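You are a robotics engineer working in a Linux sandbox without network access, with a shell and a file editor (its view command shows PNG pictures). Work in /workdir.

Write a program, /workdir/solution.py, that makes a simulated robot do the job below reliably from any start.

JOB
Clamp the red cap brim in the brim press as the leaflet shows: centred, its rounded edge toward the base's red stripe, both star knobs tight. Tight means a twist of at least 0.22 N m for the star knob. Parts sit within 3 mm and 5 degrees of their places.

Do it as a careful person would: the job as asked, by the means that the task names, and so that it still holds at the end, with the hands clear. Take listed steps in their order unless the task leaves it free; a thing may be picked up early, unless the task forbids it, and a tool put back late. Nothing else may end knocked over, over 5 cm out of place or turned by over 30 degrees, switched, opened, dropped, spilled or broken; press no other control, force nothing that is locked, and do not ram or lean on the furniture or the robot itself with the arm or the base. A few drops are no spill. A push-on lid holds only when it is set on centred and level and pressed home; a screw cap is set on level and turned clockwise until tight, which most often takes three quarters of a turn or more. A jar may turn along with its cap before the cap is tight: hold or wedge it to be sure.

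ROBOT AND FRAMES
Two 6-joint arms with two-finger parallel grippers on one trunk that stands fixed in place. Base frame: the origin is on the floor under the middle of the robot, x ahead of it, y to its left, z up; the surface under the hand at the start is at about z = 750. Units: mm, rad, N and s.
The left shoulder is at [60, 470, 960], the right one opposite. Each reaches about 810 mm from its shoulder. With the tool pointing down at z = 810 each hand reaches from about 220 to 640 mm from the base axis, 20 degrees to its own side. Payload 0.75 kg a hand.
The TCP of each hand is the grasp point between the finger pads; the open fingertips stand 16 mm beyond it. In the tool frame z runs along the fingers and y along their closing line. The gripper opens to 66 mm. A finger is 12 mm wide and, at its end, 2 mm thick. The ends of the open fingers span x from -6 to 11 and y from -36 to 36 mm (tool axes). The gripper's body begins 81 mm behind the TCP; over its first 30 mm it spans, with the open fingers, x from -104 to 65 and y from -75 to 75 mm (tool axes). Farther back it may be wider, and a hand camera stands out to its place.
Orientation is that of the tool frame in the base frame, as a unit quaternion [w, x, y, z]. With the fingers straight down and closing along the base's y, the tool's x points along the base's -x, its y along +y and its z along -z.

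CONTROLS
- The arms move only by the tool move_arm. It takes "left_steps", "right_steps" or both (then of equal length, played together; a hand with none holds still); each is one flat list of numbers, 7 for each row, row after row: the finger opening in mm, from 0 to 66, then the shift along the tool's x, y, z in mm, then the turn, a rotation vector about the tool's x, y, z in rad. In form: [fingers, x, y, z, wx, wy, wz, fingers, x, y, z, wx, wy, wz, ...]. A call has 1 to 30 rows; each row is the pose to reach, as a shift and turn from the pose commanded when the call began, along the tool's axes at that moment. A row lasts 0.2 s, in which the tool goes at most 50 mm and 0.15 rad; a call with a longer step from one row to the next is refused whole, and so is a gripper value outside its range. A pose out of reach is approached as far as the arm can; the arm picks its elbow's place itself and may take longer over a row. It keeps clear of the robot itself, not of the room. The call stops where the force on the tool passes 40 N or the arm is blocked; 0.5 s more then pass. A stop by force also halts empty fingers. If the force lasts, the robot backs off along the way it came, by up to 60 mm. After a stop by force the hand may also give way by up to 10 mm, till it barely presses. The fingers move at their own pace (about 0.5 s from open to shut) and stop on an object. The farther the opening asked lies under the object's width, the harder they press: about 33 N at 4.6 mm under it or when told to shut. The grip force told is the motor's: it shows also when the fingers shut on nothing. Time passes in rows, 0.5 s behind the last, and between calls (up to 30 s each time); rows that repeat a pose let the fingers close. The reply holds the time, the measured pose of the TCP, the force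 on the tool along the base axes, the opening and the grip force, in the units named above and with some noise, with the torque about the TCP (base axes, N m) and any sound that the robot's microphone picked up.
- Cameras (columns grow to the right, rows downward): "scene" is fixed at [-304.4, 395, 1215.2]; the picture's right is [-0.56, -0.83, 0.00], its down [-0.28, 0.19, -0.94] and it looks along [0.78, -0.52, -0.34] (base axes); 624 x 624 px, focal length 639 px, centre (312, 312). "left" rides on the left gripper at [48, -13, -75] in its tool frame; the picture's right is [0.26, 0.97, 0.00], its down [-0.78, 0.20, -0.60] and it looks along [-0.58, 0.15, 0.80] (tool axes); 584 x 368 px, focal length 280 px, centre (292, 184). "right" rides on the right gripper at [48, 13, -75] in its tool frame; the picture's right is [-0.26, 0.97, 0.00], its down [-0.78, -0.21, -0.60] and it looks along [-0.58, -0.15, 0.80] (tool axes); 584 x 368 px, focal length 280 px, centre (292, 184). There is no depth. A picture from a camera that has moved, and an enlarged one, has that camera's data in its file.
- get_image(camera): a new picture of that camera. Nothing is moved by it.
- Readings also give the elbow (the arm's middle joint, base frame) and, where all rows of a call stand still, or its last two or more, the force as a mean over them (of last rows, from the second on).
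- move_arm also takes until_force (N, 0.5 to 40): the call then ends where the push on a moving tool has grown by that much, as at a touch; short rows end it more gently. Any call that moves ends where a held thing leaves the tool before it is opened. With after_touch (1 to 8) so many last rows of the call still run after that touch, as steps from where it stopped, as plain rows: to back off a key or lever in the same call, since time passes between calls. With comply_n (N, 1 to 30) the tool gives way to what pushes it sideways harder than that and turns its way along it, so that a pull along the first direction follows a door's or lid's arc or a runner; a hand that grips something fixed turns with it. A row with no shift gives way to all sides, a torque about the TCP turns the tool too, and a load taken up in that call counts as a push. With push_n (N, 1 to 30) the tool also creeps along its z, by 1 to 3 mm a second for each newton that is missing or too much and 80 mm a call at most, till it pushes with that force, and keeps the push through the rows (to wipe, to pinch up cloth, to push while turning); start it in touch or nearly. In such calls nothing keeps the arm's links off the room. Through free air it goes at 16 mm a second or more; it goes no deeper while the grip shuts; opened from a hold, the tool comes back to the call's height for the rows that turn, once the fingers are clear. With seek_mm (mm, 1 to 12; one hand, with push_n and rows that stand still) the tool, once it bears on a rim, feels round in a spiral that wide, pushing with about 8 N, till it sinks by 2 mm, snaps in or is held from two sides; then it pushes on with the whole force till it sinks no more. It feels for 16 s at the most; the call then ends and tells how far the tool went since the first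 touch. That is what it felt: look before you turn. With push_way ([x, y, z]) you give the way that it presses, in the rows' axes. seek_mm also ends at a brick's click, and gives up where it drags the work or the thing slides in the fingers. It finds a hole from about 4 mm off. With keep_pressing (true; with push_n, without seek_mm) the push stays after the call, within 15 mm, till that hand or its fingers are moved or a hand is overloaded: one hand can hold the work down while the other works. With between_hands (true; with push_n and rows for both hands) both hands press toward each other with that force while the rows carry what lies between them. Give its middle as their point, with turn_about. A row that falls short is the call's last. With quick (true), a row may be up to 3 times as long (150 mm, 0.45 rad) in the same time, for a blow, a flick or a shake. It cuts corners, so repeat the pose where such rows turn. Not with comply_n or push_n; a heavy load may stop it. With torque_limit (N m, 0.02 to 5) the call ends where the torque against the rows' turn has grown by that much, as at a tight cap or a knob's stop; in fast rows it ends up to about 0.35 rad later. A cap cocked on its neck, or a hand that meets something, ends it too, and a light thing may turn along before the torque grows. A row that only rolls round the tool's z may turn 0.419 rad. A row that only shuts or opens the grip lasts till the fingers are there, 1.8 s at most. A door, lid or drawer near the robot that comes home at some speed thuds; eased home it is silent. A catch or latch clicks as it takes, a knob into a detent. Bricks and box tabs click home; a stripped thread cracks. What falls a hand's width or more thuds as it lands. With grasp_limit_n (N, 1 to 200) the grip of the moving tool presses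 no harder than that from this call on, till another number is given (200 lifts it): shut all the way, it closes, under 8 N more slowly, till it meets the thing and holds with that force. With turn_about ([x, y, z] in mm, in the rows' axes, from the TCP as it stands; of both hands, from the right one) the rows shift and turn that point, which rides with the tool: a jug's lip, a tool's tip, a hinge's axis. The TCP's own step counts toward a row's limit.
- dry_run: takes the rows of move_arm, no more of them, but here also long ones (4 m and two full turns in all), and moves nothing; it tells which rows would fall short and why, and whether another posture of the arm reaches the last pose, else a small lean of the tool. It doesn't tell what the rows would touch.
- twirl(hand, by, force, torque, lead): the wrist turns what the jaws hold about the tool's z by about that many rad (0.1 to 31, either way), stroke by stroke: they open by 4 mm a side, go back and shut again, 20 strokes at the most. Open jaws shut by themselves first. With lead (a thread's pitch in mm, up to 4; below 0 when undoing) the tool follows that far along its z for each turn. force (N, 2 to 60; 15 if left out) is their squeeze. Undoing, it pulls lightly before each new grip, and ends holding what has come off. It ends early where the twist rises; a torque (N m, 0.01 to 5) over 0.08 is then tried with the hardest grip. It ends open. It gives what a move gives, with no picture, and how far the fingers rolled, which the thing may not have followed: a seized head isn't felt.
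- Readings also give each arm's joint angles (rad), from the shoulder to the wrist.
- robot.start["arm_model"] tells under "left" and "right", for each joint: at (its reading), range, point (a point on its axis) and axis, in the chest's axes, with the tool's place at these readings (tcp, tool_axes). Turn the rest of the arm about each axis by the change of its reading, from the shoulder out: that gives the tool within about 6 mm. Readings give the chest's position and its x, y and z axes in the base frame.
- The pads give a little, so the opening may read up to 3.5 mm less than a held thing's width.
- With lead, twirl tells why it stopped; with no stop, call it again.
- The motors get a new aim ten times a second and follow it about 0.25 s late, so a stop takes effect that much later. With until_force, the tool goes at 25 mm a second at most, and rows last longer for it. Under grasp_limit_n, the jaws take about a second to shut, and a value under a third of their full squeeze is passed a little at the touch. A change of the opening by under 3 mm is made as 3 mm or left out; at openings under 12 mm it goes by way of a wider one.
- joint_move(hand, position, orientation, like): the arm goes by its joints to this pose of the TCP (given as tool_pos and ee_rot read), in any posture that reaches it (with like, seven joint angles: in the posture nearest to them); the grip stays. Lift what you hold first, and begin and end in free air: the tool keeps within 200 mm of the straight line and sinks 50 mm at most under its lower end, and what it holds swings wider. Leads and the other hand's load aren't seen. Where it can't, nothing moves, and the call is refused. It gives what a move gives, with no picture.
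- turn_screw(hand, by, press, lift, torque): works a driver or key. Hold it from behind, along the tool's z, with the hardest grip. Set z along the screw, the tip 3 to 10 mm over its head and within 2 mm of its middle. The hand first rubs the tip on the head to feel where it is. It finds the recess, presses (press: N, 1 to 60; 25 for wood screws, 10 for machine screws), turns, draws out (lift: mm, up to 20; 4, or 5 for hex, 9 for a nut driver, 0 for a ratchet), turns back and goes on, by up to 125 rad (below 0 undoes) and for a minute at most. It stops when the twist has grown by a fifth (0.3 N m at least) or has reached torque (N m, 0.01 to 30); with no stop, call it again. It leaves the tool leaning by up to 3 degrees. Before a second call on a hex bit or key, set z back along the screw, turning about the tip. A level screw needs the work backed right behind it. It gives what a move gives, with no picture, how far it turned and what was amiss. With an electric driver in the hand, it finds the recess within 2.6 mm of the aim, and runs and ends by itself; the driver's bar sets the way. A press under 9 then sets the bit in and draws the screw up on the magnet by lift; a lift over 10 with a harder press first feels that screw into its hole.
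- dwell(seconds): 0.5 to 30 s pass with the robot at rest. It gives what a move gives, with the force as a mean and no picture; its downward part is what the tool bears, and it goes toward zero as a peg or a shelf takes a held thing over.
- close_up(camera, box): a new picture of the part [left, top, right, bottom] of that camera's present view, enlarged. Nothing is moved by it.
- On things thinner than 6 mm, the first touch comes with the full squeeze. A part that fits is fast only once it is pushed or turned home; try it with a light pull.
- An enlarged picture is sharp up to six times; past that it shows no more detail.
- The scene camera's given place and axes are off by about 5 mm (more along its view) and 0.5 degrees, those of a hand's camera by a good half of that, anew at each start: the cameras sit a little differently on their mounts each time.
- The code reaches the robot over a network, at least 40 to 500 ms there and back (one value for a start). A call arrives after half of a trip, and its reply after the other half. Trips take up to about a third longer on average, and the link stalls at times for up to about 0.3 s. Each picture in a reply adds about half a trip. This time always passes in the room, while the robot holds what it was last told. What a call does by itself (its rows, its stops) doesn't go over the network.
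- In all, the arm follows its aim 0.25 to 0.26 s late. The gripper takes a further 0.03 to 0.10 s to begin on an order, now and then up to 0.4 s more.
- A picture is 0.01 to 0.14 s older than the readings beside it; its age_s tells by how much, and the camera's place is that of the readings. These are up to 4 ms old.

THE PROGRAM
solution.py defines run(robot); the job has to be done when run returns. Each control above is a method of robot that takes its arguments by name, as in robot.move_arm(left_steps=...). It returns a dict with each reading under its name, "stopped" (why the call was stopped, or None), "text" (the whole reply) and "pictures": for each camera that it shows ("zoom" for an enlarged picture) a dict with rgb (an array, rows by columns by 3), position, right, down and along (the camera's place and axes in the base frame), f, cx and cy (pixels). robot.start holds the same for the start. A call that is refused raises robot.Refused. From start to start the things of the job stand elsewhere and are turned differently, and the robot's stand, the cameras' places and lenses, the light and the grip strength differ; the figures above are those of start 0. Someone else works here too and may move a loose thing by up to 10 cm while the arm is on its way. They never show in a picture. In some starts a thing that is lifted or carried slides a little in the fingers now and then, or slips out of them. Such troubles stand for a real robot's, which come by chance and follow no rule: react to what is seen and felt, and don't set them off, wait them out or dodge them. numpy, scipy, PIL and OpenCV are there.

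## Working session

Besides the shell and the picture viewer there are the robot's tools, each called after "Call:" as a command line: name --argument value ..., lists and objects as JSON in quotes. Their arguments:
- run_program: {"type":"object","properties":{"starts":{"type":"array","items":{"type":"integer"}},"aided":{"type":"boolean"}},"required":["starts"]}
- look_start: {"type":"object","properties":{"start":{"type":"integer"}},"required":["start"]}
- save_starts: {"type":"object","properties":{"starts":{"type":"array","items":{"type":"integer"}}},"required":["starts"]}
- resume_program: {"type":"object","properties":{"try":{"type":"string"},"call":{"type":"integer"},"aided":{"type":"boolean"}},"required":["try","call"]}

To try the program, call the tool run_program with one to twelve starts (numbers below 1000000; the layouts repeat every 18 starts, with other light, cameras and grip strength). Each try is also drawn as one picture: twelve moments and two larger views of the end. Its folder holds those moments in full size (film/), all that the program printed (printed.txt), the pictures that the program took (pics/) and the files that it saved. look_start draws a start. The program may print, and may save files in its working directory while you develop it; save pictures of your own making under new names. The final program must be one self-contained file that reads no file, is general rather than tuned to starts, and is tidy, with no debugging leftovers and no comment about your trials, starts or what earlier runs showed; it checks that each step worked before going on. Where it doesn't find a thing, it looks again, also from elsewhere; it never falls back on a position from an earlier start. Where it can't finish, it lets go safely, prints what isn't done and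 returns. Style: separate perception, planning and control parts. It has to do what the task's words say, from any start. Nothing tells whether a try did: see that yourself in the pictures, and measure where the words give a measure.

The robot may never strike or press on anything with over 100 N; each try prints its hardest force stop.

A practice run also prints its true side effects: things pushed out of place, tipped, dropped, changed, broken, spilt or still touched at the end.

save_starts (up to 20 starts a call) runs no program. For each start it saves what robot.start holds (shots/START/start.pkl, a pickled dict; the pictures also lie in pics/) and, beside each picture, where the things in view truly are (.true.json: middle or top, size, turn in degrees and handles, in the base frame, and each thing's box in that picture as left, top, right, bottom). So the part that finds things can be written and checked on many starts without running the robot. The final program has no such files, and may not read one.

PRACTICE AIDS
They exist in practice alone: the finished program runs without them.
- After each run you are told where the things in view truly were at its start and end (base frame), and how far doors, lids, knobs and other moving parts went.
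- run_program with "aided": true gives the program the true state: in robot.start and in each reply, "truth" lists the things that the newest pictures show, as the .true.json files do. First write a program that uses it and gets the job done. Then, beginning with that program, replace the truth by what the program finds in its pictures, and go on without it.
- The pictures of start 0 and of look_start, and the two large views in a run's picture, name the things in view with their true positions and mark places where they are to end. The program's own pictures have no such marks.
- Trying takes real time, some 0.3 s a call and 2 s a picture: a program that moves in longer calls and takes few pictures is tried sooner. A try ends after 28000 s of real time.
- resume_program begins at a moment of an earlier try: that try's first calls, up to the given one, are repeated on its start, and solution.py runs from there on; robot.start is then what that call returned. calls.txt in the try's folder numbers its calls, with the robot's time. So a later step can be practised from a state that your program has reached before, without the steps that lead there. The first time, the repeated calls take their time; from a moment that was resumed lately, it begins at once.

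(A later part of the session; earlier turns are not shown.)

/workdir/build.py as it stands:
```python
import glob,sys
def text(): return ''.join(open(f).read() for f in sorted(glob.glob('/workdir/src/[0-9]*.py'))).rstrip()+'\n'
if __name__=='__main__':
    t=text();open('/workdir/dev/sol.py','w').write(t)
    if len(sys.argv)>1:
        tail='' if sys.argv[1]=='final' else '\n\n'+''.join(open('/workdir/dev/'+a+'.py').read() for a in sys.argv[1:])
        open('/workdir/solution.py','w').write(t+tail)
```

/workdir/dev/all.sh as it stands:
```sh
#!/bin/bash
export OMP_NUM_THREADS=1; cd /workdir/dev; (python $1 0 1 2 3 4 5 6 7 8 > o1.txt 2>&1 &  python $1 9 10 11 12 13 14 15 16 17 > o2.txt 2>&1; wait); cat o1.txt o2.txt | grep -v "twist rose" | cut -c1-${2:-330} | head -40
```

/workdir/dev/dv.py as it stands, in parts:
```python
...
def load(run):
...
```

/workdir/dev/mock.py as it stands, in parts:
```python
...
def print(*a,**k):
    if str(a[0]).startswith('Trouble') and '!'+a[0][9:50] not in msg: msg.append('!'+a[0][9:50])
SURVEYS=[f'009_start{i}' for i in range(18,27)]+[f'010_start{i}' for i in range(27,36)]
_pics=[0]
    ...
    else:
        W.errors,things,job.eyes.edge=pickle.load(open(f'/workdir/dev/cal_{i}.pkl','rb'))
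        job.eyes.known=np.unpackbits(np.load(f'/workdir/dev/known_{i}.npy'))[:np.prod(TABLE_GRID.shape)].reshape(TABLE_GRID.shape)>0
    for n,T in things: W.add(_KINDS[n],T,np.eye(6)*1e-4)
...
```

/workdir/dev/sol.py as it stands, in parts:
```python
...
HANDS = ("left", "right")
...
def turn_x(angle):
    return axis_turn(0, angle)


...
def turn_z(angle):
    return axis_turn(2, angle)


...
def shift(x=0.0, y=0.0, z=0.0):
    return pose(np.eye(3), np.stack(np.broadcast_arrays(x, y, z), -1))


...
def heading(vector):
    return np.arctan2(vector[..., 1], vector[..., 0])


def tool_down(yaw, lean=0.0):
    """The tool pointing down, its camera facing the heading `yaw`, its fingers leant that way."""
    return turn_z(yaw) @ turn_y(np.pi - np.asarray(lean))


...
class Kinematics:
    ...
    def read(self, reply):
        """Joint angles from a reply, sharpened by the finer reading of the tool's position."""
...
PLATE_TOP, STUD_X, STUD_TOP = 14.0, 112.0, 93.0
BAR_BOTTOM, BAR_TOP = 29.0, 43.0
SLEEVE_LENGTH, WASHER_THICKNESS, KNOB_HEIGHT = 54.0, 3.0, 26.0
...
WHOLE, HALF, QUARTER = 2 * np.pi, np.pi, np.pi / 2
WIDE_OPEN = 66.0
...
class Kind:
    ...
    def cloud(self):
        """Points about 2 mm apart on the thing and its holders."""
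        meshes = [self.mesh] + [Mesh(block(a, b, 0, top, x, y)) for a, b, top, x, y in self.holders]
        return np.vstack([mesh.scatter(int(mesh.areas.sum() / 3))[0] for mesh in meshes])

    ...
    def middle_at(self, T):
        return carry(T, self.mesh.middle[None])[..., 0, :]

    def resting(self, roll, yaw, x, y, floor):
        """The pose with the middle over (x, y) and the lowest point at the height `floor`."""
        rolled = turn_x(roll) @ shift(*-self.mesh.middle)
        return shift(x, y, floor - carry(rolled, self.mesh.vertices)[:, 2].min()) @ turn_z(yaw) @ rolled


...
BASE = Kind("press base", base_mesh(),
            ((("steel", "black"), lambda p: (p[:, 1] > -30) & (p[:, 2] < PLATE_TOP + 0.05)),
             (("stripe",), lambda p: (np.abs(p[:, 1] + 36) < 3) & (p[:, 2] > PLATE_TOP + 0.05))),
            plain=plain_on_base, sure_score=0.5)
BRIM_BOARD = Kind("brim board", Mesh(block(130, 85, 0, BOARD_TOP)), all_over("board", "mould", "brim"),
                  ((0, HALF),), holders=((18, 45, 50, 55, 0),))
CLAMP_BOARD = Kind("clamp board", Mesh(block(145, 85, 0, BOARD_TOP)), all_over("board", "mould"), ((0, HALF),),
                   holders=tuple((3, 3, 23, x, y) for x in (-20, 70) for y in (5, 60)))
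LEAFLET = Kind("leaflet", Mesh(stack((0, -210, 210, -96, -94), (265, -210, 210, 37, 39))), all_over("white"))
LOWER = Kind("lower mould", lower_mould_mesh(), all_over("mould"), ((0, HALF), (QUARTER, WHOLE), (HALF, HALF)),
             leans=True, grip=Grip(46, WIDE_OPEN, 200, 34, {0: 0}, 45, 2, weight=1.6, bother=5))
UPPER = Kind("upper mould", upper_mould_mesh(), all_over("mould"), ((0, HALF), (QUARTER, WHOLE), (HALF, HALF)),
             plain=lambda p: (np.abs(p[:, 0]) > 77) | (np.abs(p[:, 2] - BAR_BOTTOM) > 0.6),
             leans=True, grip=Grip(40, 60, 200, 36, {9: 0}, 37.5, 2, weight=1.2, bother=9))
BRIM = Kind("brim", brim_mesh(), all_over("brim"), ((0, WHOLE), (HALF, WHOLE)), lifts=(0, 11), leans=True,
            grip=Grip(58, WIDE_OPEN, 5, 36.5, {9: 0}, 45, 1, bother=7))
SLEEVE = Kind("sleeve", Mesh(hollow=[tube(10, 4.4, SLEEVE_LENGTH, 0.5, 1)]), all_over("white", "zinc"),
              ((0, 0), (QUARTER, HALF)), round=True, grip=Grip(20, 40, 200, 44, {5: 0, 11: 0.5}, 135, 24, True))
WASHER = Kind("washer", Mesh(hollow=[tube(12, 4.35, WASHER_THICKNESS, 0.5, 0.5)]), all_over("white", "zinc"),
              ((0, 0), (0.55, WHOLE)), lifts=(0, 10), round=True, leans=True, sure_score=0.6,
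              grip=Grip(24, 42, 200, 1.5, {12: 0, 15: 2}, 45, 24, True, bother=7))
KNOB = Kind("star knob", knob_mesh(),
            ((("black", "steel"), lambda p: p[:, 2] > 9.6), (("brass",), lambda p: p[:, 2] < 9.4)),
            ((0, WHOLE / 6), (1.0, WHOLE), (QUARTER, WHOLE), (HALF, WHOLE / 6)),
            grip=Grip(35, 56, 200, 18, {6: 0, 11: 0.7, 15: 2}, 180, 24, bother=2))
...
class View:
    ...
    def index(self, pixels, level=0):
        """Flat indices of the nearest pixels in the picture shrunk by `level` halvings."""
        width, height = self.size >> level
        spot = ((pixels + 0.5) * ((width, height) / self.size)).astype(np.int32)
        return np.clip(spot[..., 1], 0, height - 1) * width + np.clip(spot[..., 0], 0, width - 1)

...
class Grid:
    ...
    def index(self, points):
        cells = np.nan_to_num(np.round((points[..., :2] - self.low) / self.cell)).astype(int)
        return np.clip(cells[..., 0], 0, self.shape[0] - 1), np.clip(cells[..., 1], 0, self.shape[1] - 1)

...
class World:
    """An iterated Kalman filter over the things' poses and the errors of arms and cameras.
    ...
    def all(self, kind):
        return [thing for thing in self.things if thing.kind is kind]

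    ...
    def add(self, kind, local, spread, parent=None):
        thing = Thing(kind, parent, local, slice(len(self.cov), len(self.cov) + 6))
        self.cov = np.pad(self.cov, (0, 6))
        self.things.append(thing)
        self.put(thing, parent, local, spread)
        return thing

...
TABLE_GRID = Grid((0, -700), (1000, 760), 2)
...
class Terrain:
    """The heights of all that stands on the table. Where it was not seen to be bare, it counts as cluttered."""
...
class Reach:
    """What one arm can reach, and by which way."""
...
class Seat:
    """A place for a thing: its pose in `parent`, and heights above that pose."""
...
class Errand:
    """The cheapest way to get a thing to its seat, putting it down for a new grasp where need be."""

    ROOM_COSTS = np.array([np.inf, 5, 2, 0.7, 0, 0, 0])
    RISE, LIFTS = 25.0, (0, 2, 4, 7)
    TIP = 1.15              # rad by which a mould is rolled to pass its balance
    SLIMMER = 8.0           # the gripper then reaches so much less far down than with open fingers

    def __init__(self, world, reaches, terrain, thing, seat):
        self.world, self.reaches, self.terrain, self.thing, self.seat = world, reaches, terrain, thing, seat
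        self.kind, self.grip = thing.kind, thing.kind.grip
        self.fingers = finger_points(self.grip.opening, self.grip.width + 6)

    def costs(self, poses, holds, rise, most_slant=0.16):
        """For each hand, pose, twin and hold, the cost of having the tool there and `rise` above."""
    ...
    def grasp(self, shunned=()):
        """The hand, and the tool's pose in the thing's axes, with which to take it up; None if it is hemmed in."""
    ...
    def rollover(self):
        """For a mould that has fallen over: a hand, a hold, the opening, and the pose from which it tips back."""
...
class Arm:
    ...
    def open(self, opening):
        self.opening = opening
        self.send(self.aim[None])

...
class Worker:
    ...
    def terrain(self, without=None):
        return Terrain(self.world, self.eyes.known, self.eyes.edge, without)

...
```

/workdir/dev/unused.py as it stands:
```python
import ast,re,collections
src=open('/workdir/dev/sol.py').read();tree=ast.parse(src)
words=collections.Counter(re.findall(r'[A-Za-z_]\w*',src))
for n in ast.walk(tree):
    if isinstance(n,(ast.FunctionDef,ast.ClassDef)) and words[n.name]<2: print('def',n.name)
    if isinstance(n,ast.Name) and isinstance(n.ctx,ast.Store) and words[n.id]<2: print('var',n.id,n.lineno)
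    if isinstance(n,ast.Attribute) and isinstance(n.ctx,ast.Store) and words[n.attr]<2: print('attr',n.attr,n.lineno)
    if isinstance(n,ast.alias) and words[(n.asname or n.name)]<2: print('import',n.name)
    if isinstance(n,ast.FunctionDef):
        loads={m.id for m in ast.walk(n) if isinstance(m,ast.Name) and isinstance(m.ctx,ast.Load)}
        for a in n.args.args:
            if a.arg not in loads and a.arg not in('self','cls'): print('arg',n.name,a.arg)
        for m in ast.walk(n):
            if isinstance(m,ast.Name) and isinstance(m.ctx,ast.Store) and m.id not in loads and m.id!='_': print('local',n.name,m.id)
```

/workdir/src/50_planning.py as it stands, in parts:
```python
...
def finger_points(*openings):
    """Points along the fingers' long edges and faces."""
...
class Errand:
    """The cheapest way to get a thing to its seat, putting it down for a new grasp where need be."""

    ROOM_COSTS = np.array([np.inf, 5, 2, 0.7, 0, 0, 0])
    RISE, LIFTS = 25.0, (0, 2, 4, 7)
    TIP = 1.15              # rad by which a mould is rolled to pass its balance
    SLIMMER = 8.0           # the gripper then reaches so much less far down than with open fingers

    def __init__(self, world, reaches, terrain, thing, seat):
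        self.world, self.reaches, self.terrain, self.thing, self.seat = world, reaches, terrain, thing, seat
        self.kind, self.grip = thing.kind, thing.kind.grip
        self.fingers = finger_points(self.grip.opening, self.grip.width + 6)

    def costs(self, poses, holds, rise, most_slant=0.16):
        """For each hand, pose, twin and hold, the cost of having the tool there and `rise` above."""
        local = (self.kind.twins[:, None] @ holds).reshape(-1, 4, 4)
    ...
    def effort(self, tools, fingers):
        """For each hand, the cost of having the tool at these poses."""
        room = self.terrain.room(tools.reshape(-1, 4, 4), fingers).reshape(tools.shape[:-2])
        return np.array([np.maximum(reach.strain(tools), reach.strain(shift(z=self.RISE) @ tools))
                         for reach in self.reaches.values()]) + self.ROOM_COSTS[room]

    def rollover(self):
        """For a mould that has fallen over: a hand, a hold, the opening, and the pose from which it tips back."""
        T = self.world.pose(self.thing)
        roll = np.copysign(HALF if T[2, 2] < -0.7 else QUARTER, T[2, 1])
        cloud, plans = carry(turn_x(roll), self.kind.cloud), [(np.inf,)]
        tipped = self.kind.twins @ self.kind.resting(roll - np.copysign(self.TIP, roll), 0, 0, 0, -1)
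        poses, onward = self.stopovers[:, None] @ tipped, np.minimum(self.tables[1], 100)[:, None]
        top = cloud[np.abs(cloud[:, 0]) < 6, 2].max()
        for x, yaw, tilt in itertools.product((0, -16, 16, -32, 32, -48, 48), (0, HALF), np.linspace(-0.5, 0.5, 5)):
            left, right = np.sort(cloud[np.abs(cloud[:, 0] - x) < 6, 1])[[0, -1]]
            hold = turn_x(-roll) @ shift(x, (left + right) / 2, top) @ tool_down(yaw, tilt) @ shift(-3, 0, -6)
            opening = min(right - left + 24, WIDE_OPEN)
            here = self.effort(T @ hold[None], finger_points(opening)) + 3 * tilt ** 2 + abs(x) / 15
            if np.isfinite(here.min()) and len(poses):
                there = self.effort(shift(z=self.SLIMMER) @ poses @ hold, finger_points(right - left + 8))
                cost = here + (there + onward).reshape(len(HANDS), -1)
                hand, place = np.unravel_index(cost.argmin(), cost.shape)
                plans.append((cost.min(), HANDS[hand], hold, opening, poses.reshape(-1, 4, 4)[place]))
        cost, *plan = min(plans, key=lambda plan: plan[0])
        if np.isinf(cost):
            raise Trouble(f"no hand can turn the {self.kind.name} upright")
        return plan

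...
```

```bash
cd /workdir; cat > /tmp/e.py <<'E'
import sys
sys.path.insert(0,'/workdir/dev'); from ed import *
sub('50','''    SLIMMER = 8.0           # the gripper then reaches so much less far down than with open fingers
''','')
s=open('/workdir/src/50_planning.py').read()
a=s.index('        top = cloud[np.abs(cloud[:, 0]) < 6, 2].max()');b=s.index('                hand, place = np.unravel_index(cost.argmin(), cost.shape)\n                plans')
s=s[:a]+'''        for x, depth, yaw, tilt in itertools.product(range(-64, 65, 16), (10, 16), (0, HALF), np.linspace(-0.5, 0.5, 5)):
            section = cloud[np.abs(cloud[:, 0] - x) < 5]
            (_, left, _), (_, right, top) = section.min(0), section.max(0)
            hold = turn_x(-roll) @ shift(x, (left + right) / 2, top) @ tool_down(yaw, tilt) @ shift(-3, 0, depth - 16)
            opening = min(right - left + 24, WIDE_OPEN)
            here = self.effort(T @ hold[None], finger_points(opening)) + 3 * tilt ** 2 + abs(x) / 15 - depth / 3
            if np.isfinite(here.min()) and len(poses):
                there = self.effort(poses @ hold, finger_points(right - left + 8))
                cost = here + (there + onward).reshape(len(HANDS), -1)
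'''+s[b:]
open('/workdir/src/50_planning.py','w').write(s)
E
python /tmp/e.py; python build.py log x_job x_roll; awk 'length>120 {print FILENAME": "FNR}' src/*.py; python dev/t_f5.py 2>&1 | grep -v "^-\?0"
```

```text
src/50_planning.py: 288
295 23 [[498.0, -228.0, 757.7887314832136], [418.0, -234.0, 757.8686265027449]] 0.27880144119262695
as is right [51.   0.   7.5] 64.1 [ 418.12 -253.63  792.69] up -0.41 drop 7 1s
as is right [-2.91 20.79 35.95] 38.09721619612089 [ 418.06 -242.78  765.07] up 0.91 drop 7 2s
as is graspable right
3.141592653589793 right [67.    0.    0.69] 64.10000000000001 [ 418.12 -253.63  792.69] up -0.41 drop 7 2s
3.141592653589793 right [-2.91 20.79 35.95] 38.09721619612089 [ 418.06 -242.78  765.07] up 0.91 drop 7 2s
3.141592653589793 graspable right
1.5707963267948966 right [ 3.   20.05 35.95] 38.09721619612089 [ 418.06 -242.78  765.07] up 0.91 drop 7 2s
1.5707963267948966 graspable right
-1.5707963267948966 right [  2.91 -20.79  35.95] 38.09721619612089 [ 418.06 -242.78  765.07] up 0.91 drop 7 2s
-1.5707963267948966 graspable right
320 6 [[476.0, -272.0, 757.7249497449324], [410.0, -274.0, 757.7312974011824]] 0.1677088737487793
as is graspable right
3.141592653589793 right [67.    0.    0.69] 64.10000000000001 [ 410.04 -293.63  792.55] up -0.41 drop 7 2s
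3.141592653589793 right [-2.91 20.79 35.95] 38.09721619612089 [ 410.02 -282.78  764.93] up 0.91 drop 7 2s
3.141592653589793 graspable right
1.5707963267948966 right [ 3.   20.05 35.95] 38.09721619612089 [ 410.02 -282.78  764.93] up 0.91 drop 7 2s
1.5707963267948966 graspable right
-1.5707963267948966 right [  2.91 -20.79  35.95] 38.09721619612089 [ 410.02 -282.78  764.93] up 0.91 drop 7 2s
-1.5707963267948966 graspable right
```

Call:
resume_program --try "040_start295" --call 274

```text
start 295: the program ran to its end; ended at 826 s after 87 calls; force stops 0; side effects: none; picture: runs/042_start295/film.png
truly, at the start (base frame, mm): press base middle [560.0, 68.0, 796.0], turned -115.0 degrees; lower mould middle [385.0, 303.0, 783.0], turned 70.0 degrees; cap brim middle [542.0, 322.0, 788.0], turned -92.0 degrees; upper mould middle [463.0, -248.0, 780.0], turned 1.0 degrees; stop sleeve middle [480.0, -161.0, 785.0], turned -14.0 degrees; washer middle [442.0, -128.0, 769.0], turned -89.0 degrees; stop sleeve middle [566.0, -192.0, 785.0], turned -143.0 degrees; washer middle [442.0, -183.0, 769.0], turned -89.0 degrees; star knob middle [272.0, -118.0, 763.0], turned 46.0 degrees; star knob middle [327.0, -184.0, 771.0], turned 130.0 degrees; clamp board middle [463.0, -188.0, 761.0], turned -89.0 degrees; brim board middle [482.0, 325.0, 777.0], turned -92.0 degrees
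truly, at the end (base frame, mm): 
109 Giving up: stop
112 undone ['washer', 'washer', 'star knob', 'star knob']
```

```bash
cd /workdir; grep -v "see \|watch" runs/042_start295/trace.txt | cut -c1-150 | head -80
```

```text
[25 634s] FILL upper mould
[25 634s] PRINT    miss upper mould [210.8 -12.1  16.3] [134.7  87.8  16.6]
[25 634s] ROLL_OVER upper mould right  64.1 
[26 640s]   at right [ 492.3 -149.6  887.8] miss [-0.9  0.1 -1.1] tilt 22 F [-12.8, -11.6, -1.2] op 65.7
[28 643s]   at right [ 495.6 -147.8  839.6] miss [-0.1  0.3  0.6] tilt 22 F [2.0, 1.9, 2.5] op 65.7
[30 646s]   at right [ 495.8 -147.   796.9] miss [-1.4 -0.2 -1.3] tilt 22 F [-3.6, -4.4, 3.0] op 65.7
[32 650s]   at right [ 493.7 -147.5  845.5] miss [-1.7 -0.6 -1.3] tilt 22 F [0.0, -0.2, -6.0] op 39.5
[34 658s]   at right [ 365.3 -244.4  812.2] miss [-3.4  2.  -1. ] tilt 66 F [-4.8, -1.1, 2.9] op 39.5
[35 660s]   at right [ 366.7 -247.   790.8] miss [-2.  -0.2  2.8] tilt 67 F [-6.1, -1.5, 7.5] op 39.5
[39 665s]   at right [ 368.2 -324.7  809.4] miss [-0.6 -0.7  0. ] tilt 66 F [1.5, 0.3, -5.9] op 48.6
[40 667s]   at right [ 368.2 -325.5  879.3] miss [-0.  -0.9 -0.1] tilt 66 F [5.3, -1.0, -5.0] op 48.6
[40 667s] REFIND upper mould []
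[41 673s]   at right [ 379.2 -170.2  918.4] miss [-0.8 -0.3 -1.6] tilt 29 F [-8.1, -6.7, -0.8] op 65.7
[43 677s]   at right [ 381.5 -289.1  920.4] miss [1.5 0.8 0.4] tilt 29 F [5.9, 4.7, -1.3] op 65.7
[45 681s]   at right [ 449.3 -229.5  920.5] miss [-0.7  0.4  0.5] tilt 29 F [5.8, 6.1, -0.7] op 65.7
[46 681s] cand upper mould 88@[413, -244, 778] 38@[543, -238, 772]
[46 681s] PRINT    miss upper mould [303.1 -94.2 -10.6] [-78.7 -51.3  51.5]
[46 681s] PRINT    miss upper mould [303.1 -94.2 -10.6] [-78.7 -51.3  51.5]
[46 681s] ROLL_OVER upper mould right  38.09721619612089 
[47 695s]   at right [ 392.3 -229.5  888.7] miss [-0.6  1.1  1.8] tilt 14 F [4.7, 4.1, -1.1] op 37.6
[49 697s]   at right [ 403.6 -230.5  838.3] miss [-0.5 -0.6 -0.4] tilt 14 F [0.9, 0.8, 3.3] op 37.6
[51 700s]   at right [ 411.6 -230.5  799.3] miss [-1.7 -1.2 -0.1] tilt 14 F [-4.7, -3.9, 1.6] op 37.6
[53 704s]   at right [ 411.4 -232.9  847.1] miss [-1.3 -1.9 -2.2] tilt 14 F [-0.7, 0.1, -6.0] op 13.3
[54 708s]   at right [ 416.2 -245.   828.6] miss [-3.1  2.4 -1.4] tilt 67 F [-4.5, -0.2, 2.5] op 13.3
[55 710s]   at right [ 418.7 -246.7  808.9] miss [-0.7  0.8  4. ] tilt 68 F [-5.7, -1.0, 7.9] op 13.3
[59 714s]   at right [ 400.5 -321.6  825.3] miss [ 0.2  0.2 -0.9] tilt 67 F [4.2, 1.0, -5.4] op 22.4
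[60 716s]   at right [ 399.3 -323.1  894.3] miss [-1.2 -1.5 -1. ] tilt 66 F [3.6, 1.3, -4.9] op 22.4
[60 716s] REFIND upper mould []
[61 721s]   at right [ 379.2 -169.5  918.8] miss [-0.8 -0.1 -1.2] tilt 29 F [-7.7, -5.6, -0.6] op 66.1
[63 725s]   at right [ 379.7 -288.9  920.1] miss [-0.3  0.6  0.1] tilt 28 F [6.4, 6.1, -0.5] op 66.1
[65 729s]   at right [ 450.3 -229.6  920.3] miss [ 0.3 -0.2  0.3] tilt 29 F [5.9, 5.5, -1.7] op 66.1
[66 729s] cand upper mould 91@[408, -270, 780] 49@[488, -279, 779]
[66 729s] PRINT    miss upper mould [ 303.5 -100.2  -30.7] [ 0.9  0.4 56.8]
[66 729s] PRINT    miss upper mould [ 303.5 -100.2  -30.7] [ 0.9  0.4 56.8]
[66 729s] TAKE upper mould right 
[67 741s]   at right [ 386.6 -269.   891.5] miss [ 1.2 -0.9  0.5] tilt 15 F [4.9, 3.1, -2.6] op 60.0
[69 744s]   at right [ 398.2 -268.1  842.8] miss [ 0.1  0.8 -0.1] tilt 15 F [1.6, 1.2, 2.8] op 60.0
[71 746s]   at right [ 407.1 -269.9  802.5] miss [-1.5 -0.8 -1.2] tilt 15 F [-5.0, -3.2, 2.4] op 60.0
[73 750s]   at right [ 409.  -270.7  850.6] miss [ 0.3 -0.9 -1.9] tilt 15 F [-0.6, -0.4, -6.3] op 39.1
[74 750s] SET_DOWN upper mould upper mould
[75 756s]   at right [363.   47.5 886.9] miss [-0.3  0.7  2.5] tilt 15 F [1.4, 2.5, 1.7] op 39.5
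[78 761s]   at left [308.8 288.6 920.7] miss [-1.2  0.2  0.7] tilt 17 F [0.7, -0.7, 2.5] op 66.1
[80 766s]   at left [ 299.7  439.5 1114.8] miss [-0.4 -0.3  0.8] tilt 0 F [-0.5, 0.6, -3.2] op 66.1
[81 771s]   at left [520.9 229.6 920.2] miss [ 0.8  1.1 -0.6] tilt 17 F [-11.8, 5.9, -2.4] op 66.1
[85 775s]   at right [364.6  44.6 867.4] miss [ 1.1 -0.7 -2.7] tilt 15 F [3.3, 4.6, 0.6] op 39.5
[88 780s]   at right [361.8  46.2 868.9] miss [-0.7  0.4 -1.4] tilt 15 F [0.1, 1.7, 1.3] op 39.5
[91 784s]   at right [364.9  44.8 869.3] miss [ 1.  -0.5 -0.8] tilt 15 F [2.3, 3.5, 0.6] op 39.5
[94 789s]   at right [362.6  47.8 872. ] miss [-0.4  1.9  1.9] tilt 15 F [0.6, 2.4, 1.4] op 39.5
[96 789s]   lined [-1.1  2.4 31.8] held [11.   0.6 49.9] [-0.26  0.   -0.97]
[97 792s]   push right [362.9  46.3 854.8] miss [ 0.2 -1.4 -1.5] tilt 15 F [1.5, 1.2, 1.6]
[100 795s]   at right [363.5  46.2 844.3] miss [0.2 0.3 1.8] tilt 15 F [0.8, 1.2, 1.6] op 39.5
[100 795s] LET_GO upper mould upper mould
[102 798s]   at right [364.5  44.9 886.5] miss [ 0.5 -1.  -1.5] tilt 15 F [0.9, 1.9, -3.3] op 56.2
[103 798s] PRINT    miss upper mould [ 0.   0.1 -0.3] [-0.7  0.   0.2]
[103 798s] CHECK_BRIM 1.3
[103 798s] PRINT    miss brim [ 0.4 -0.  -0.3] [0.2 1.2 0.3]
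[104 804s]   at left [ 299.7  439.2 1114.6] miss [-0.4 -0.2  0.4] tilt 1 F [4.5, -1.3, 2.7] op 66.1
[105 809s]   at right [ 301.1 -441.  1110.7] miss [ 1.2 -1.1  0.7] tilt 0 F [5.0, 0.6, 3.8] op 56.2
[106 812s]   at left [309.5  48.8 920.3] miss [-0.5  0.6  0.3] tilt 29 F [-7.1, 10.0, -0.9] op 66.1
[108 817s]   at left [379.9 107.6 920.1] miss [-0.1 -0.6  0.1] tilt 29 F [5.7, -5.8, -2.1] op 66.1
[109 817s] PRINT    miss brim [-0.1 -0.3  0.1] [-0.2 -0.2 -0.3]
[109 817s] PRINT Giving up: stop
[110 820s]   at left [379.6 107.3 939.2] miss [-0.4  0.5 -0.9] tilt 29 F [-0.1, 0.7, -4.8] op 66.1
[112 826s]   at left [ 299.2  440.2 1110.7] miss [-0.5  0.   0.6] tilt 0 F [0.3, -1.2, -2.5] op 66.1
[112 826s] PRINT undone ['washer', 'washer', 'star knob', 'star knob']
[112 826s] END real 258
```

View /workdir/runs/042_start295/film.png

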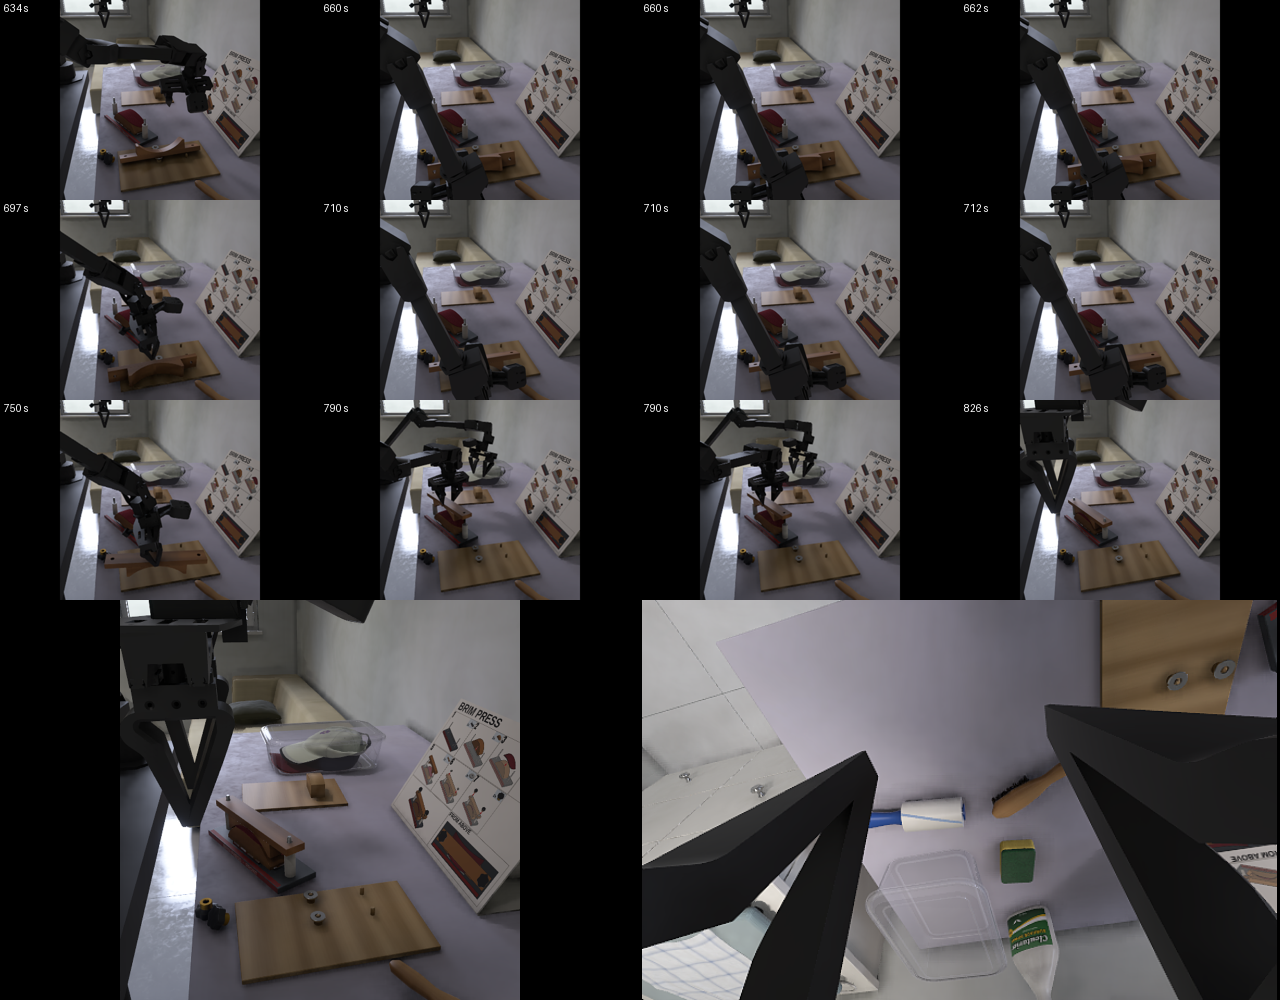

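```bash
cd /workdir; cat > /tmp/e.py <<'E'
import sys
sys.path.insert(0,'/workdir/dev'); from ed import *
sub('50','''        for x, depth, yaw, tilt in itertools.product(range(-64, 65, 16), (10, 16), (0, HALF), np.linspace(-0.5, 0.5, 5)):
''','''        for x, depth, yaw, tilt in itertools.product(range(-64, 65, 16), (10, 16), (0, HALF), np.arange(-2, 3) / 4):
''')
E
python /tmp/e.py; awk 'length>120 {print FILENAME": "FNR}' src/*.py; grep -n "def rollover" -A24 src/50_planning.py; grep -n "def roll_over" -A18 src/65_skills.py; python build.py; python dev/unused.py; dev/all.sh mock.py 200
```

```text
281:    def rollover(self):
282-        """For a mould that has fallen over: a hand, a hold, the opening, and the pose from which it tips back."""
283-        T = self.world.pose(self.thing)
284-        roll = np.copysign(HALF if T[2, 2] < -0.7 else QUARTER, T[2, 1])
285-        cloud, plans = carry(turn_x(roll), self.kind.cloud), [(np.inf,)]
286-        tipped = self.kind.twins @ self.kind.resting(roll - np.copysign(self.TIP, roll), 0, 0, 0, -1)
287-        poses, onward = self.stopovers[:, None] @ tipped, np.minimum(self.tables[1], 100)[:, None]
288-        for x, depth, yaw, tilt in itertools.product(range(-64, 65, 16), (10, 16), (0, HALF), np.arange(-2, 3) / 4):
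289-            section = cloud[np.abs(cloud[:, 0] - x) < 5]
290-            (_, left, _), (_, right, top) = section.min(0), section.max(0)
291-            hold = turn_x(-roll) @ shift(x, (left + right) / 2, top) @ tool_down(yaw, tilt) @ shift(-3, 0, depth - 16)
292-            opening = min(right - left + 24, WIDE_OPEN)
293-            here = self.effort(T @ hold[None], finger_points(opening)) + 3 * tilt ** 2 + abs(x) / 15 - depth / 3
294-            if np.isfinite(here.min()) and len(poses):
295-                there = self.effort(poses @ hold, finger_points(right - left + 8))
296-                cost = here + (there + onward).reshape(len(HANDS), -1)
297-                hand, place = np.unravel_index(cost.argmin(), cost.shape)
298-                plans.append((cost.min(), HANDS[hand], hold, opening, poses.reshape(-1, 4, 4)[place]))
299-        cost, *plan = min(plans, key=lambda plan: plan[0])
300-        if np.isinf(cost):
301-            raise Trouble(f"no hand can turn the {self.kind.name} upright")
302-        return plan
303-
304-    def pinch(self):
305-        """For a thing that is hemmed in: a hand, a hold that leans sideways to clear the obstacle, and the way out."""
369:    def roll_over(self, thing, hand, local, opening, tipped):
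370-        """Take a mould that has fallen over, set it on an edge past its balance, and let it tip."""
371-        arm, world = self.arms[hand], self.world
372-        self.approach(hand, thing, local, opening, 90)
373-        T = inv(arm.tool) @ world.pose(thing)
374-        arm.shut(thing.kind.grip.force)
375-        world.put(thing, hand, T, slip_spread(thing.kind, T, 0.8, 0.6))
376-        self.rise(hand, 50)
377-        self.travel(hand, shift(z=25) @ tipped @ inv(T))
378-        self.slide(hand, tipped @ inv(T))
379-        world.put(thing, None, *found_at(thing.kind, tipped))
380-        arm.open(min(arm.reading("opening") + 9, WIDE_OPEN))
381-        out = shift(*-35 * unit(arm.tool[:2, 2]), 2) @ arm.tool
382-        self.slide(hand, out, out @ shift(z=-45))
383-        self.rise(hand, 70)
384-        self.refind(thing, [])
385-
386-    # ---- sliding things over the table
387-
def run
0 Dr lowL14 briL14 sleR0 sleR0 uppR0 wasR0 wasR0 knoR0 T0.4 knoR0 T0.3 | 136 calls 85 pics 323s cpu 12s
1 Dr Dr lowL7 briL15 sleR7 sleR52 uppR0 wasR0 wasR0 knoR0 T0.3 knoR0 T0.3 | 142 calls 87 pics 328s cpu 13s
2 Dl Dl lowL7 briL0 sleR29 sleR0 uppR0 wasR29 wasR0 knoR7* knoL0 T0.4 knoR0 T0.3 | 153 calls 92 pics 354s cpu 17s
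3 Dl Dl Dl lowL0 briL0 sleR7 sleL30 uppR30 wasR0 wasL15 knoR0 T0.3 knoR25* knoR22* knoL0 T0.1 | 173 calls 99 pics 411s cpu 27s
4 Dr Dl Dl lowL7 briL0 sleR14 sleL22 uppR7 wasR0 wasL15 knoR0 T0.2 knoR15* knoL14* knoL0 T0.4 | 173 calls 99 pics 404s cpu 24s
5 Dl Dl lowL0 briL0 sleR0 sleR0 uppR0 wasR0 wasR0 knoR0 T0.2 knoR0 T0.4 | 141 calls 87 pics 319s cpu 12s
6 Dr lowL7 briL7 sleR0 sleR0 uppR0 wasR0 wasR7 knoR0 T0.2 knoR45* knoR0 T0.3 | 144 calls 90 pics 333s cpu 13s
7 Dr Dl Dl Dl lowL0 briL0 sleR7 sleR22 uppR15 wasR7 wasR22 knoR0 T0.3 knoL45* knoL17* knoL22* knoL0 T0.2 | 187 calls 106 pics 439s cpu 28s
8 Dr Dr Dr lowL14 briL15 sleR0 sleR45 uppR0 wasR0 wasR0 knoR0 T0.2 knoR45* knoR10* knoR22* knoR0 T0.3 | 176 calls 104 pics 407s cpu 22s
9 Dl lowL0 briL0 sleR0 sleR0 uppR0 wasR0 wasR0 knoR0 T0.3 knoR0 T0.3 | 135 calls 85 pics 304s cpu 12s
10 Dl Dl lowL0 briL0 sleR0 sleR52* sleL7 uppR22 wasR0 wasL29 knoR0 T0.3 knoR22* knoL0 T0.2 | 166 calls 97 pics 389s cpu 23s
11 incomplete
12 Dl Dl lowL0 briL0 sleR0 sleR30 uppR7 wasR0 wasR22 knoR0 T0.2 knoR15* knoL0 T0.2 | 158 calls 92 pics 364s cpu 17s
13 Dl lowL0 briL0 sleR0 sleR0 uppR0 wasR0 wasR0 knoR0 T0.2 knoR0 T0.4 | 134 calls 85 pics 311s cpu 11s
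14 Dl Dl Dl lowL0 briL0 sleR15 sleR15 uppR0 wasR15 wasR0 knoR0* knoL0 T0.2 knoR52* knoR0 T0.3 | 168 calls 99 pics 391s cpu 20s
15 Dl Dl lowL0 briL0 sleR29 sleR45 uppL14 wasR22 wasR0 knoR0* knoL0 T0.3 knoR0 T0.4 | 165 calls 94 pics 381s cpu 18s
16 Dl Dl lowL0 briL0 sleR0 sleR14 uppR0 wasR0 wasR14 knoR0 T0.2 knoR7* knoL0 T0.2 | 150 calls 92 pics 340s cpu 16s
17 lowL0 briL0 sleR0* sleL0 sleR0 uppR22 wasL29 wasR0 knoL0 T0.4 knoR0 T0.2 | 145 calls 88 pics 347s cpu 15s
```

```bash
cd /workdir; cat > dev/t_r2.py <<'E'
import sys,pickle,glob,time;sys.path.insert(0,'/workdir/dev')
from sol import *
K={k.name:k for k in (BASE,BRIM_BOARD,CLAMP_BOARD,LEAFLET,LOWER,UPPER,BRIM,SLEEVE,WASHER,KNOB)}
S=[f'009_start{i}' for i in range(18,27)]+[f'010_start{i}' for i in range(27,36)]
bar=PLATE_TOP + SLEEVE_LENGTH + BAR_TOP - BAR_BOTTOM
for i in map(int,sys.argv[1:]):
    if i==11: continue
    start=pickle.load(open(f'/workdir/runs/{S[i]}/log.pkl','rb'))[0][2]
    w=World(start);w.errors,things,edge=pickle.load(open(f'/workdir/dev/cal_{i}.pkl','rb'))
    known=np.unpackbits(np.load(f'/workdir/dev/known_{i}.npy'))[:np.prod(TABLE_GRID.shape)].reshape(TABLE_GRID.shape)>0
    for n,T in things: w.add(K[n],T,np.eye(6)*1e-4)
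    base=w.all(BASE)[0];base.local=shift(385,20,750)@turn_z(-1.2);reaches={h:Reach(w,h) for h in HANDS};out=[]
    for kind,seat in((LOWER,Seat(LOWER,shift(z=PLATE_TOP),4.5,1,base)),(UPPER,Seat(UPPER,shift(z=bar-BAR_TOP),25,2,base))):
        t=w.all(kind)[0];was=t.local;x,y,_=kind.middle_at(was);yaw=heading(was[:3,0])
        for r in (HALF,QUARTER,-QUARTER):
            t.local=kind.resting(r,yaw,x,y,758);m=kind.name[0]+'%d:'%np.degrees(r)
            for k in range(3):
                e=Errand(w,reaches,Terrain(w,known,edge,t),t,seat)
                try:
                    if e.grasp(): m+='ok';break
                    hand,hold,op,tip=e.rollover()
                except Trouble as tr: m+='X';break
                m+='r'
                t.local=kind.resting(np.round(np.arctan2(tip[2,1],tip[2,2])/QUARTER)*QUARTER,heading(tip[:3,0]),*kind.middle_at(tip)[:2],e.terrain.heights[TABLE_GRID.index(tip[:3,3])])
            out.append(m)
        t.local=was
    print(i,*out,flush=True)
E
dev/all.sh t_r2.py
```

```text
0 l180:rrok l90:X l-90:X u180:X u90:rok u-90:rok
1 l180:rX l90:X l-90:X u180:X u90:rok u-90:rok
2 l180:rrok l90:rok l-90:rok u180:rrok u90:rok u-90:rok
3 l180:rrok l90:rok l-90:rok u180:rrok u90:rok u-90:rok
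4 l180:rrok l90:rok l-90:rok u180:rrok u90:rok u-90:rok
5 l180:X l90:X l-90:X u180:X u90:rok u-90:rok
6 l180:rX l90:rok l-90:rok u180:X u90:rok u-90:rok
7 l180:rrok l90:rok l-90:rok u180:rrok u90:rok u-90:rok
8 l180:X l90:X l-90:X u180:rrok u90:rok u-90:rok
9 l180:rrok l90:rok l-90:rok u180:X u90:rok u-90:rok
10 l180:rrok l90:rok l-90:rok u180:rrok u90:rok u-90:rok
12 l180:rrok l90:rok l-90:rok u180:rrok u90:rok u-90:rok
13 l180:X l90:X l-90:X u180:rrok u90:rok u-90:rok
14 l180:X l90:X l-90:X u180:rrok u90:rok u-90:rok
15 l180:rrok l90:rok l-90:rok u180:X u90:rok u-90:X
16 l180:rrok l90:rok l-90:rok u180:rrok u90:rok u-90:rok
17 l180:rrok l90:rok l-90:rok u180:rrok u90:rok u-90:rok
```

```bash
cd /workdir; python - <<'E'
s=open('dev/t_r2.py').read()
s=s.replace("except Trouble as tr: m+='X';break","except Trouble as tr: m+='X(here %d there %d stops %d)'%(sum(a for n,a in L if n==1),sum(a for n,a in L if n>1),len(e.stopovers));break")
s=s.replace("                try:\n","                L.clear()\n                try:\n")
s=s.replace("for i in map","L=[];_e=Errand.effort\ndef ef(s,t,f):\n    c=_e(s,t,f);L.append((t.size//16,np.isfinite(c).any()));return c\nErrand.effort=ef\nfor i in map")
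open('dev/t_r2.py','w').write(s)
E
cd dev; (python t_r2.py 0 1 5 6 & python t_r2.py 8 9 13 14 15; wait)
```

```text
8 l180:X(here 65 there 2 stops 4) l90:X(here 61 there 0 stops 4) l-90:X(here 66 there 0 stops 4) u180:rrok u90:rok u-90:rok
0 l180:rrok l90:X(here 153 there 12 stops 42) l-90:X(here 159 there 12 stops 42) u180:X(here 82 there 0 stops 17) u90:rok u-90:rok
1 l180:rX(here 165 there 0 stops 7) l90:X(here 151 there 0 stops 7) l-90:X(here 158 there 0 stops 7) u180:X(here 95 there 0 stops 6) u90:rok u-90:rok
9 l180:rrok l90:rok l-90:rok u180:X(here 167 there 2 stops 22) u90:rok u-90:rok
5 l180:X(here 139 there 0 stops 18) l90:X(here 135 there 0 stops 18) l-90:X(here 128 there 0 stops 18) u180:X(here 127 there 0 stops 6) u90:rok u-90:rok
13 l180:X(here 166 there 3 stops 12) l90:X(here 163 there 1 stops 12) l-90:X(here 165 there 1 stops 12) u180:rrok u90:rok u-90:rok
6 l180:rX(here 78 there 0 stops 15) l90:rok l-90:rok u180:X(here 77 there 0 stops 13) u90:rok u-90:rok
14 l180:X(here 174 there 0 stops 6) l90:X(here 174 there 0 stops 6) l-90:X(here 174 there 0 stops 6) u180:rrok u90:rok u-90:rok
15 l180:rrok l90:rok l-90:rok u180:X(here 0 there 0 stops 7) u90:rok u-90:X(here 0 there 0 stops 7)
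```

```bash
cd /workdir; cat > /tmp/e.py <<'E'
import sys
sys.path.insert(0,'/workdir/dev'); from ed import *
sub('50','''    TIP = 1.15              # rad by which a mould is rolled to pass its balance
''','''    TIPS = {LOWER: 0.92, UPPER: 1.15}   # rad by which a mould is rolled to pass its balance
''')
sub('50','np.copysign(self.TIP, roll)','np.copysign(self.TIPS[self.kind], roll)')
E
python /tmp/e.py; python build.py; awk 'length>120 {print FILENAME": "FNR}' src/*.py; dev/all.sh t_r2.py
```

```text
0 l180:rrok l90:rok l-90:rok u180:X(here 82 there 0 stops 17) u90:rok u-90:rok
1 l180:rrok l90:rok l-90:rok u180:X(here 95 there 0 stops 6) u90:rok u-90:rok
2 l180:rrok l90:rok l-90:rok u180:rrok u90:rok u-90:rok
3 l180:rrok l90:rok l-90:rok u180:rrok u90:rok u-90:rok
4 l180:rrok l90:rok l-90:rok u180:rrok u90:rok u-90:rok
5 l180:rrok l90:rok l-90:rok u180:X(here 127 there 0 stops 6) u90:rok u-90:rok
6 l180:rrok l90:rok l-90:rok u180:X(here 77 there 0 stops 13) u90:rok u-90:rok
7 l180:rrok l90:rok l-90:rok u180:rrok u90:rok u-90:rok
8 l180:rrok l90:X(here 61 there 20 stops 4) l-90:rok u180:rrok u90:rok u-90:rok
9 l180:rrok l90:rok l-90:rok u180:X(here 167 there 2 stops 22) u90:rok u-90:rok
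10 l180:rrok l90:rok l-90:rok u180:rrok u90:rok u-90:rok
12 l180:rrok l90:rok l-90:rok u180:rrok u90:rok u-90:rok
13 l180:rrok l90:rok l-90:rok u180:rrok u90:rok u-90:rok
14 l180:rrok l90:rok l-90:rok u180:rrok u90:rok u-90:rok
15 l180:rrok l90:rok l-90:rok u180:X(here 0 there 0 stops 7) u90:rok u-90:X(here 0 there 0 stops 7)
16 l180:rrok l90:rok l-90:rok u180:rrok u90:rok u-90:rok
17 l180:rrok l90:rok l-90:rok u180:rrok u90:rok u-90:rok
```

```bash
cd /workdir; python build.py final; cp solution.py final_v4.py; rm -rf src_bak_ctx14; cp -r src src_bak_ctx14; python -m pyflakes solution.py 2>&1 | head; python -c "import solution; print(solution.run)"; grep -n "open(\|pickle\|/workdir\|truth" solution.py | grep -v "arm.open(\|\].open(\|def open" ; wc -l solution.py
```

```text
python3.13: No module named pyflakes
<function run at 0x7f227d8542c0>
2914 solution.py
```

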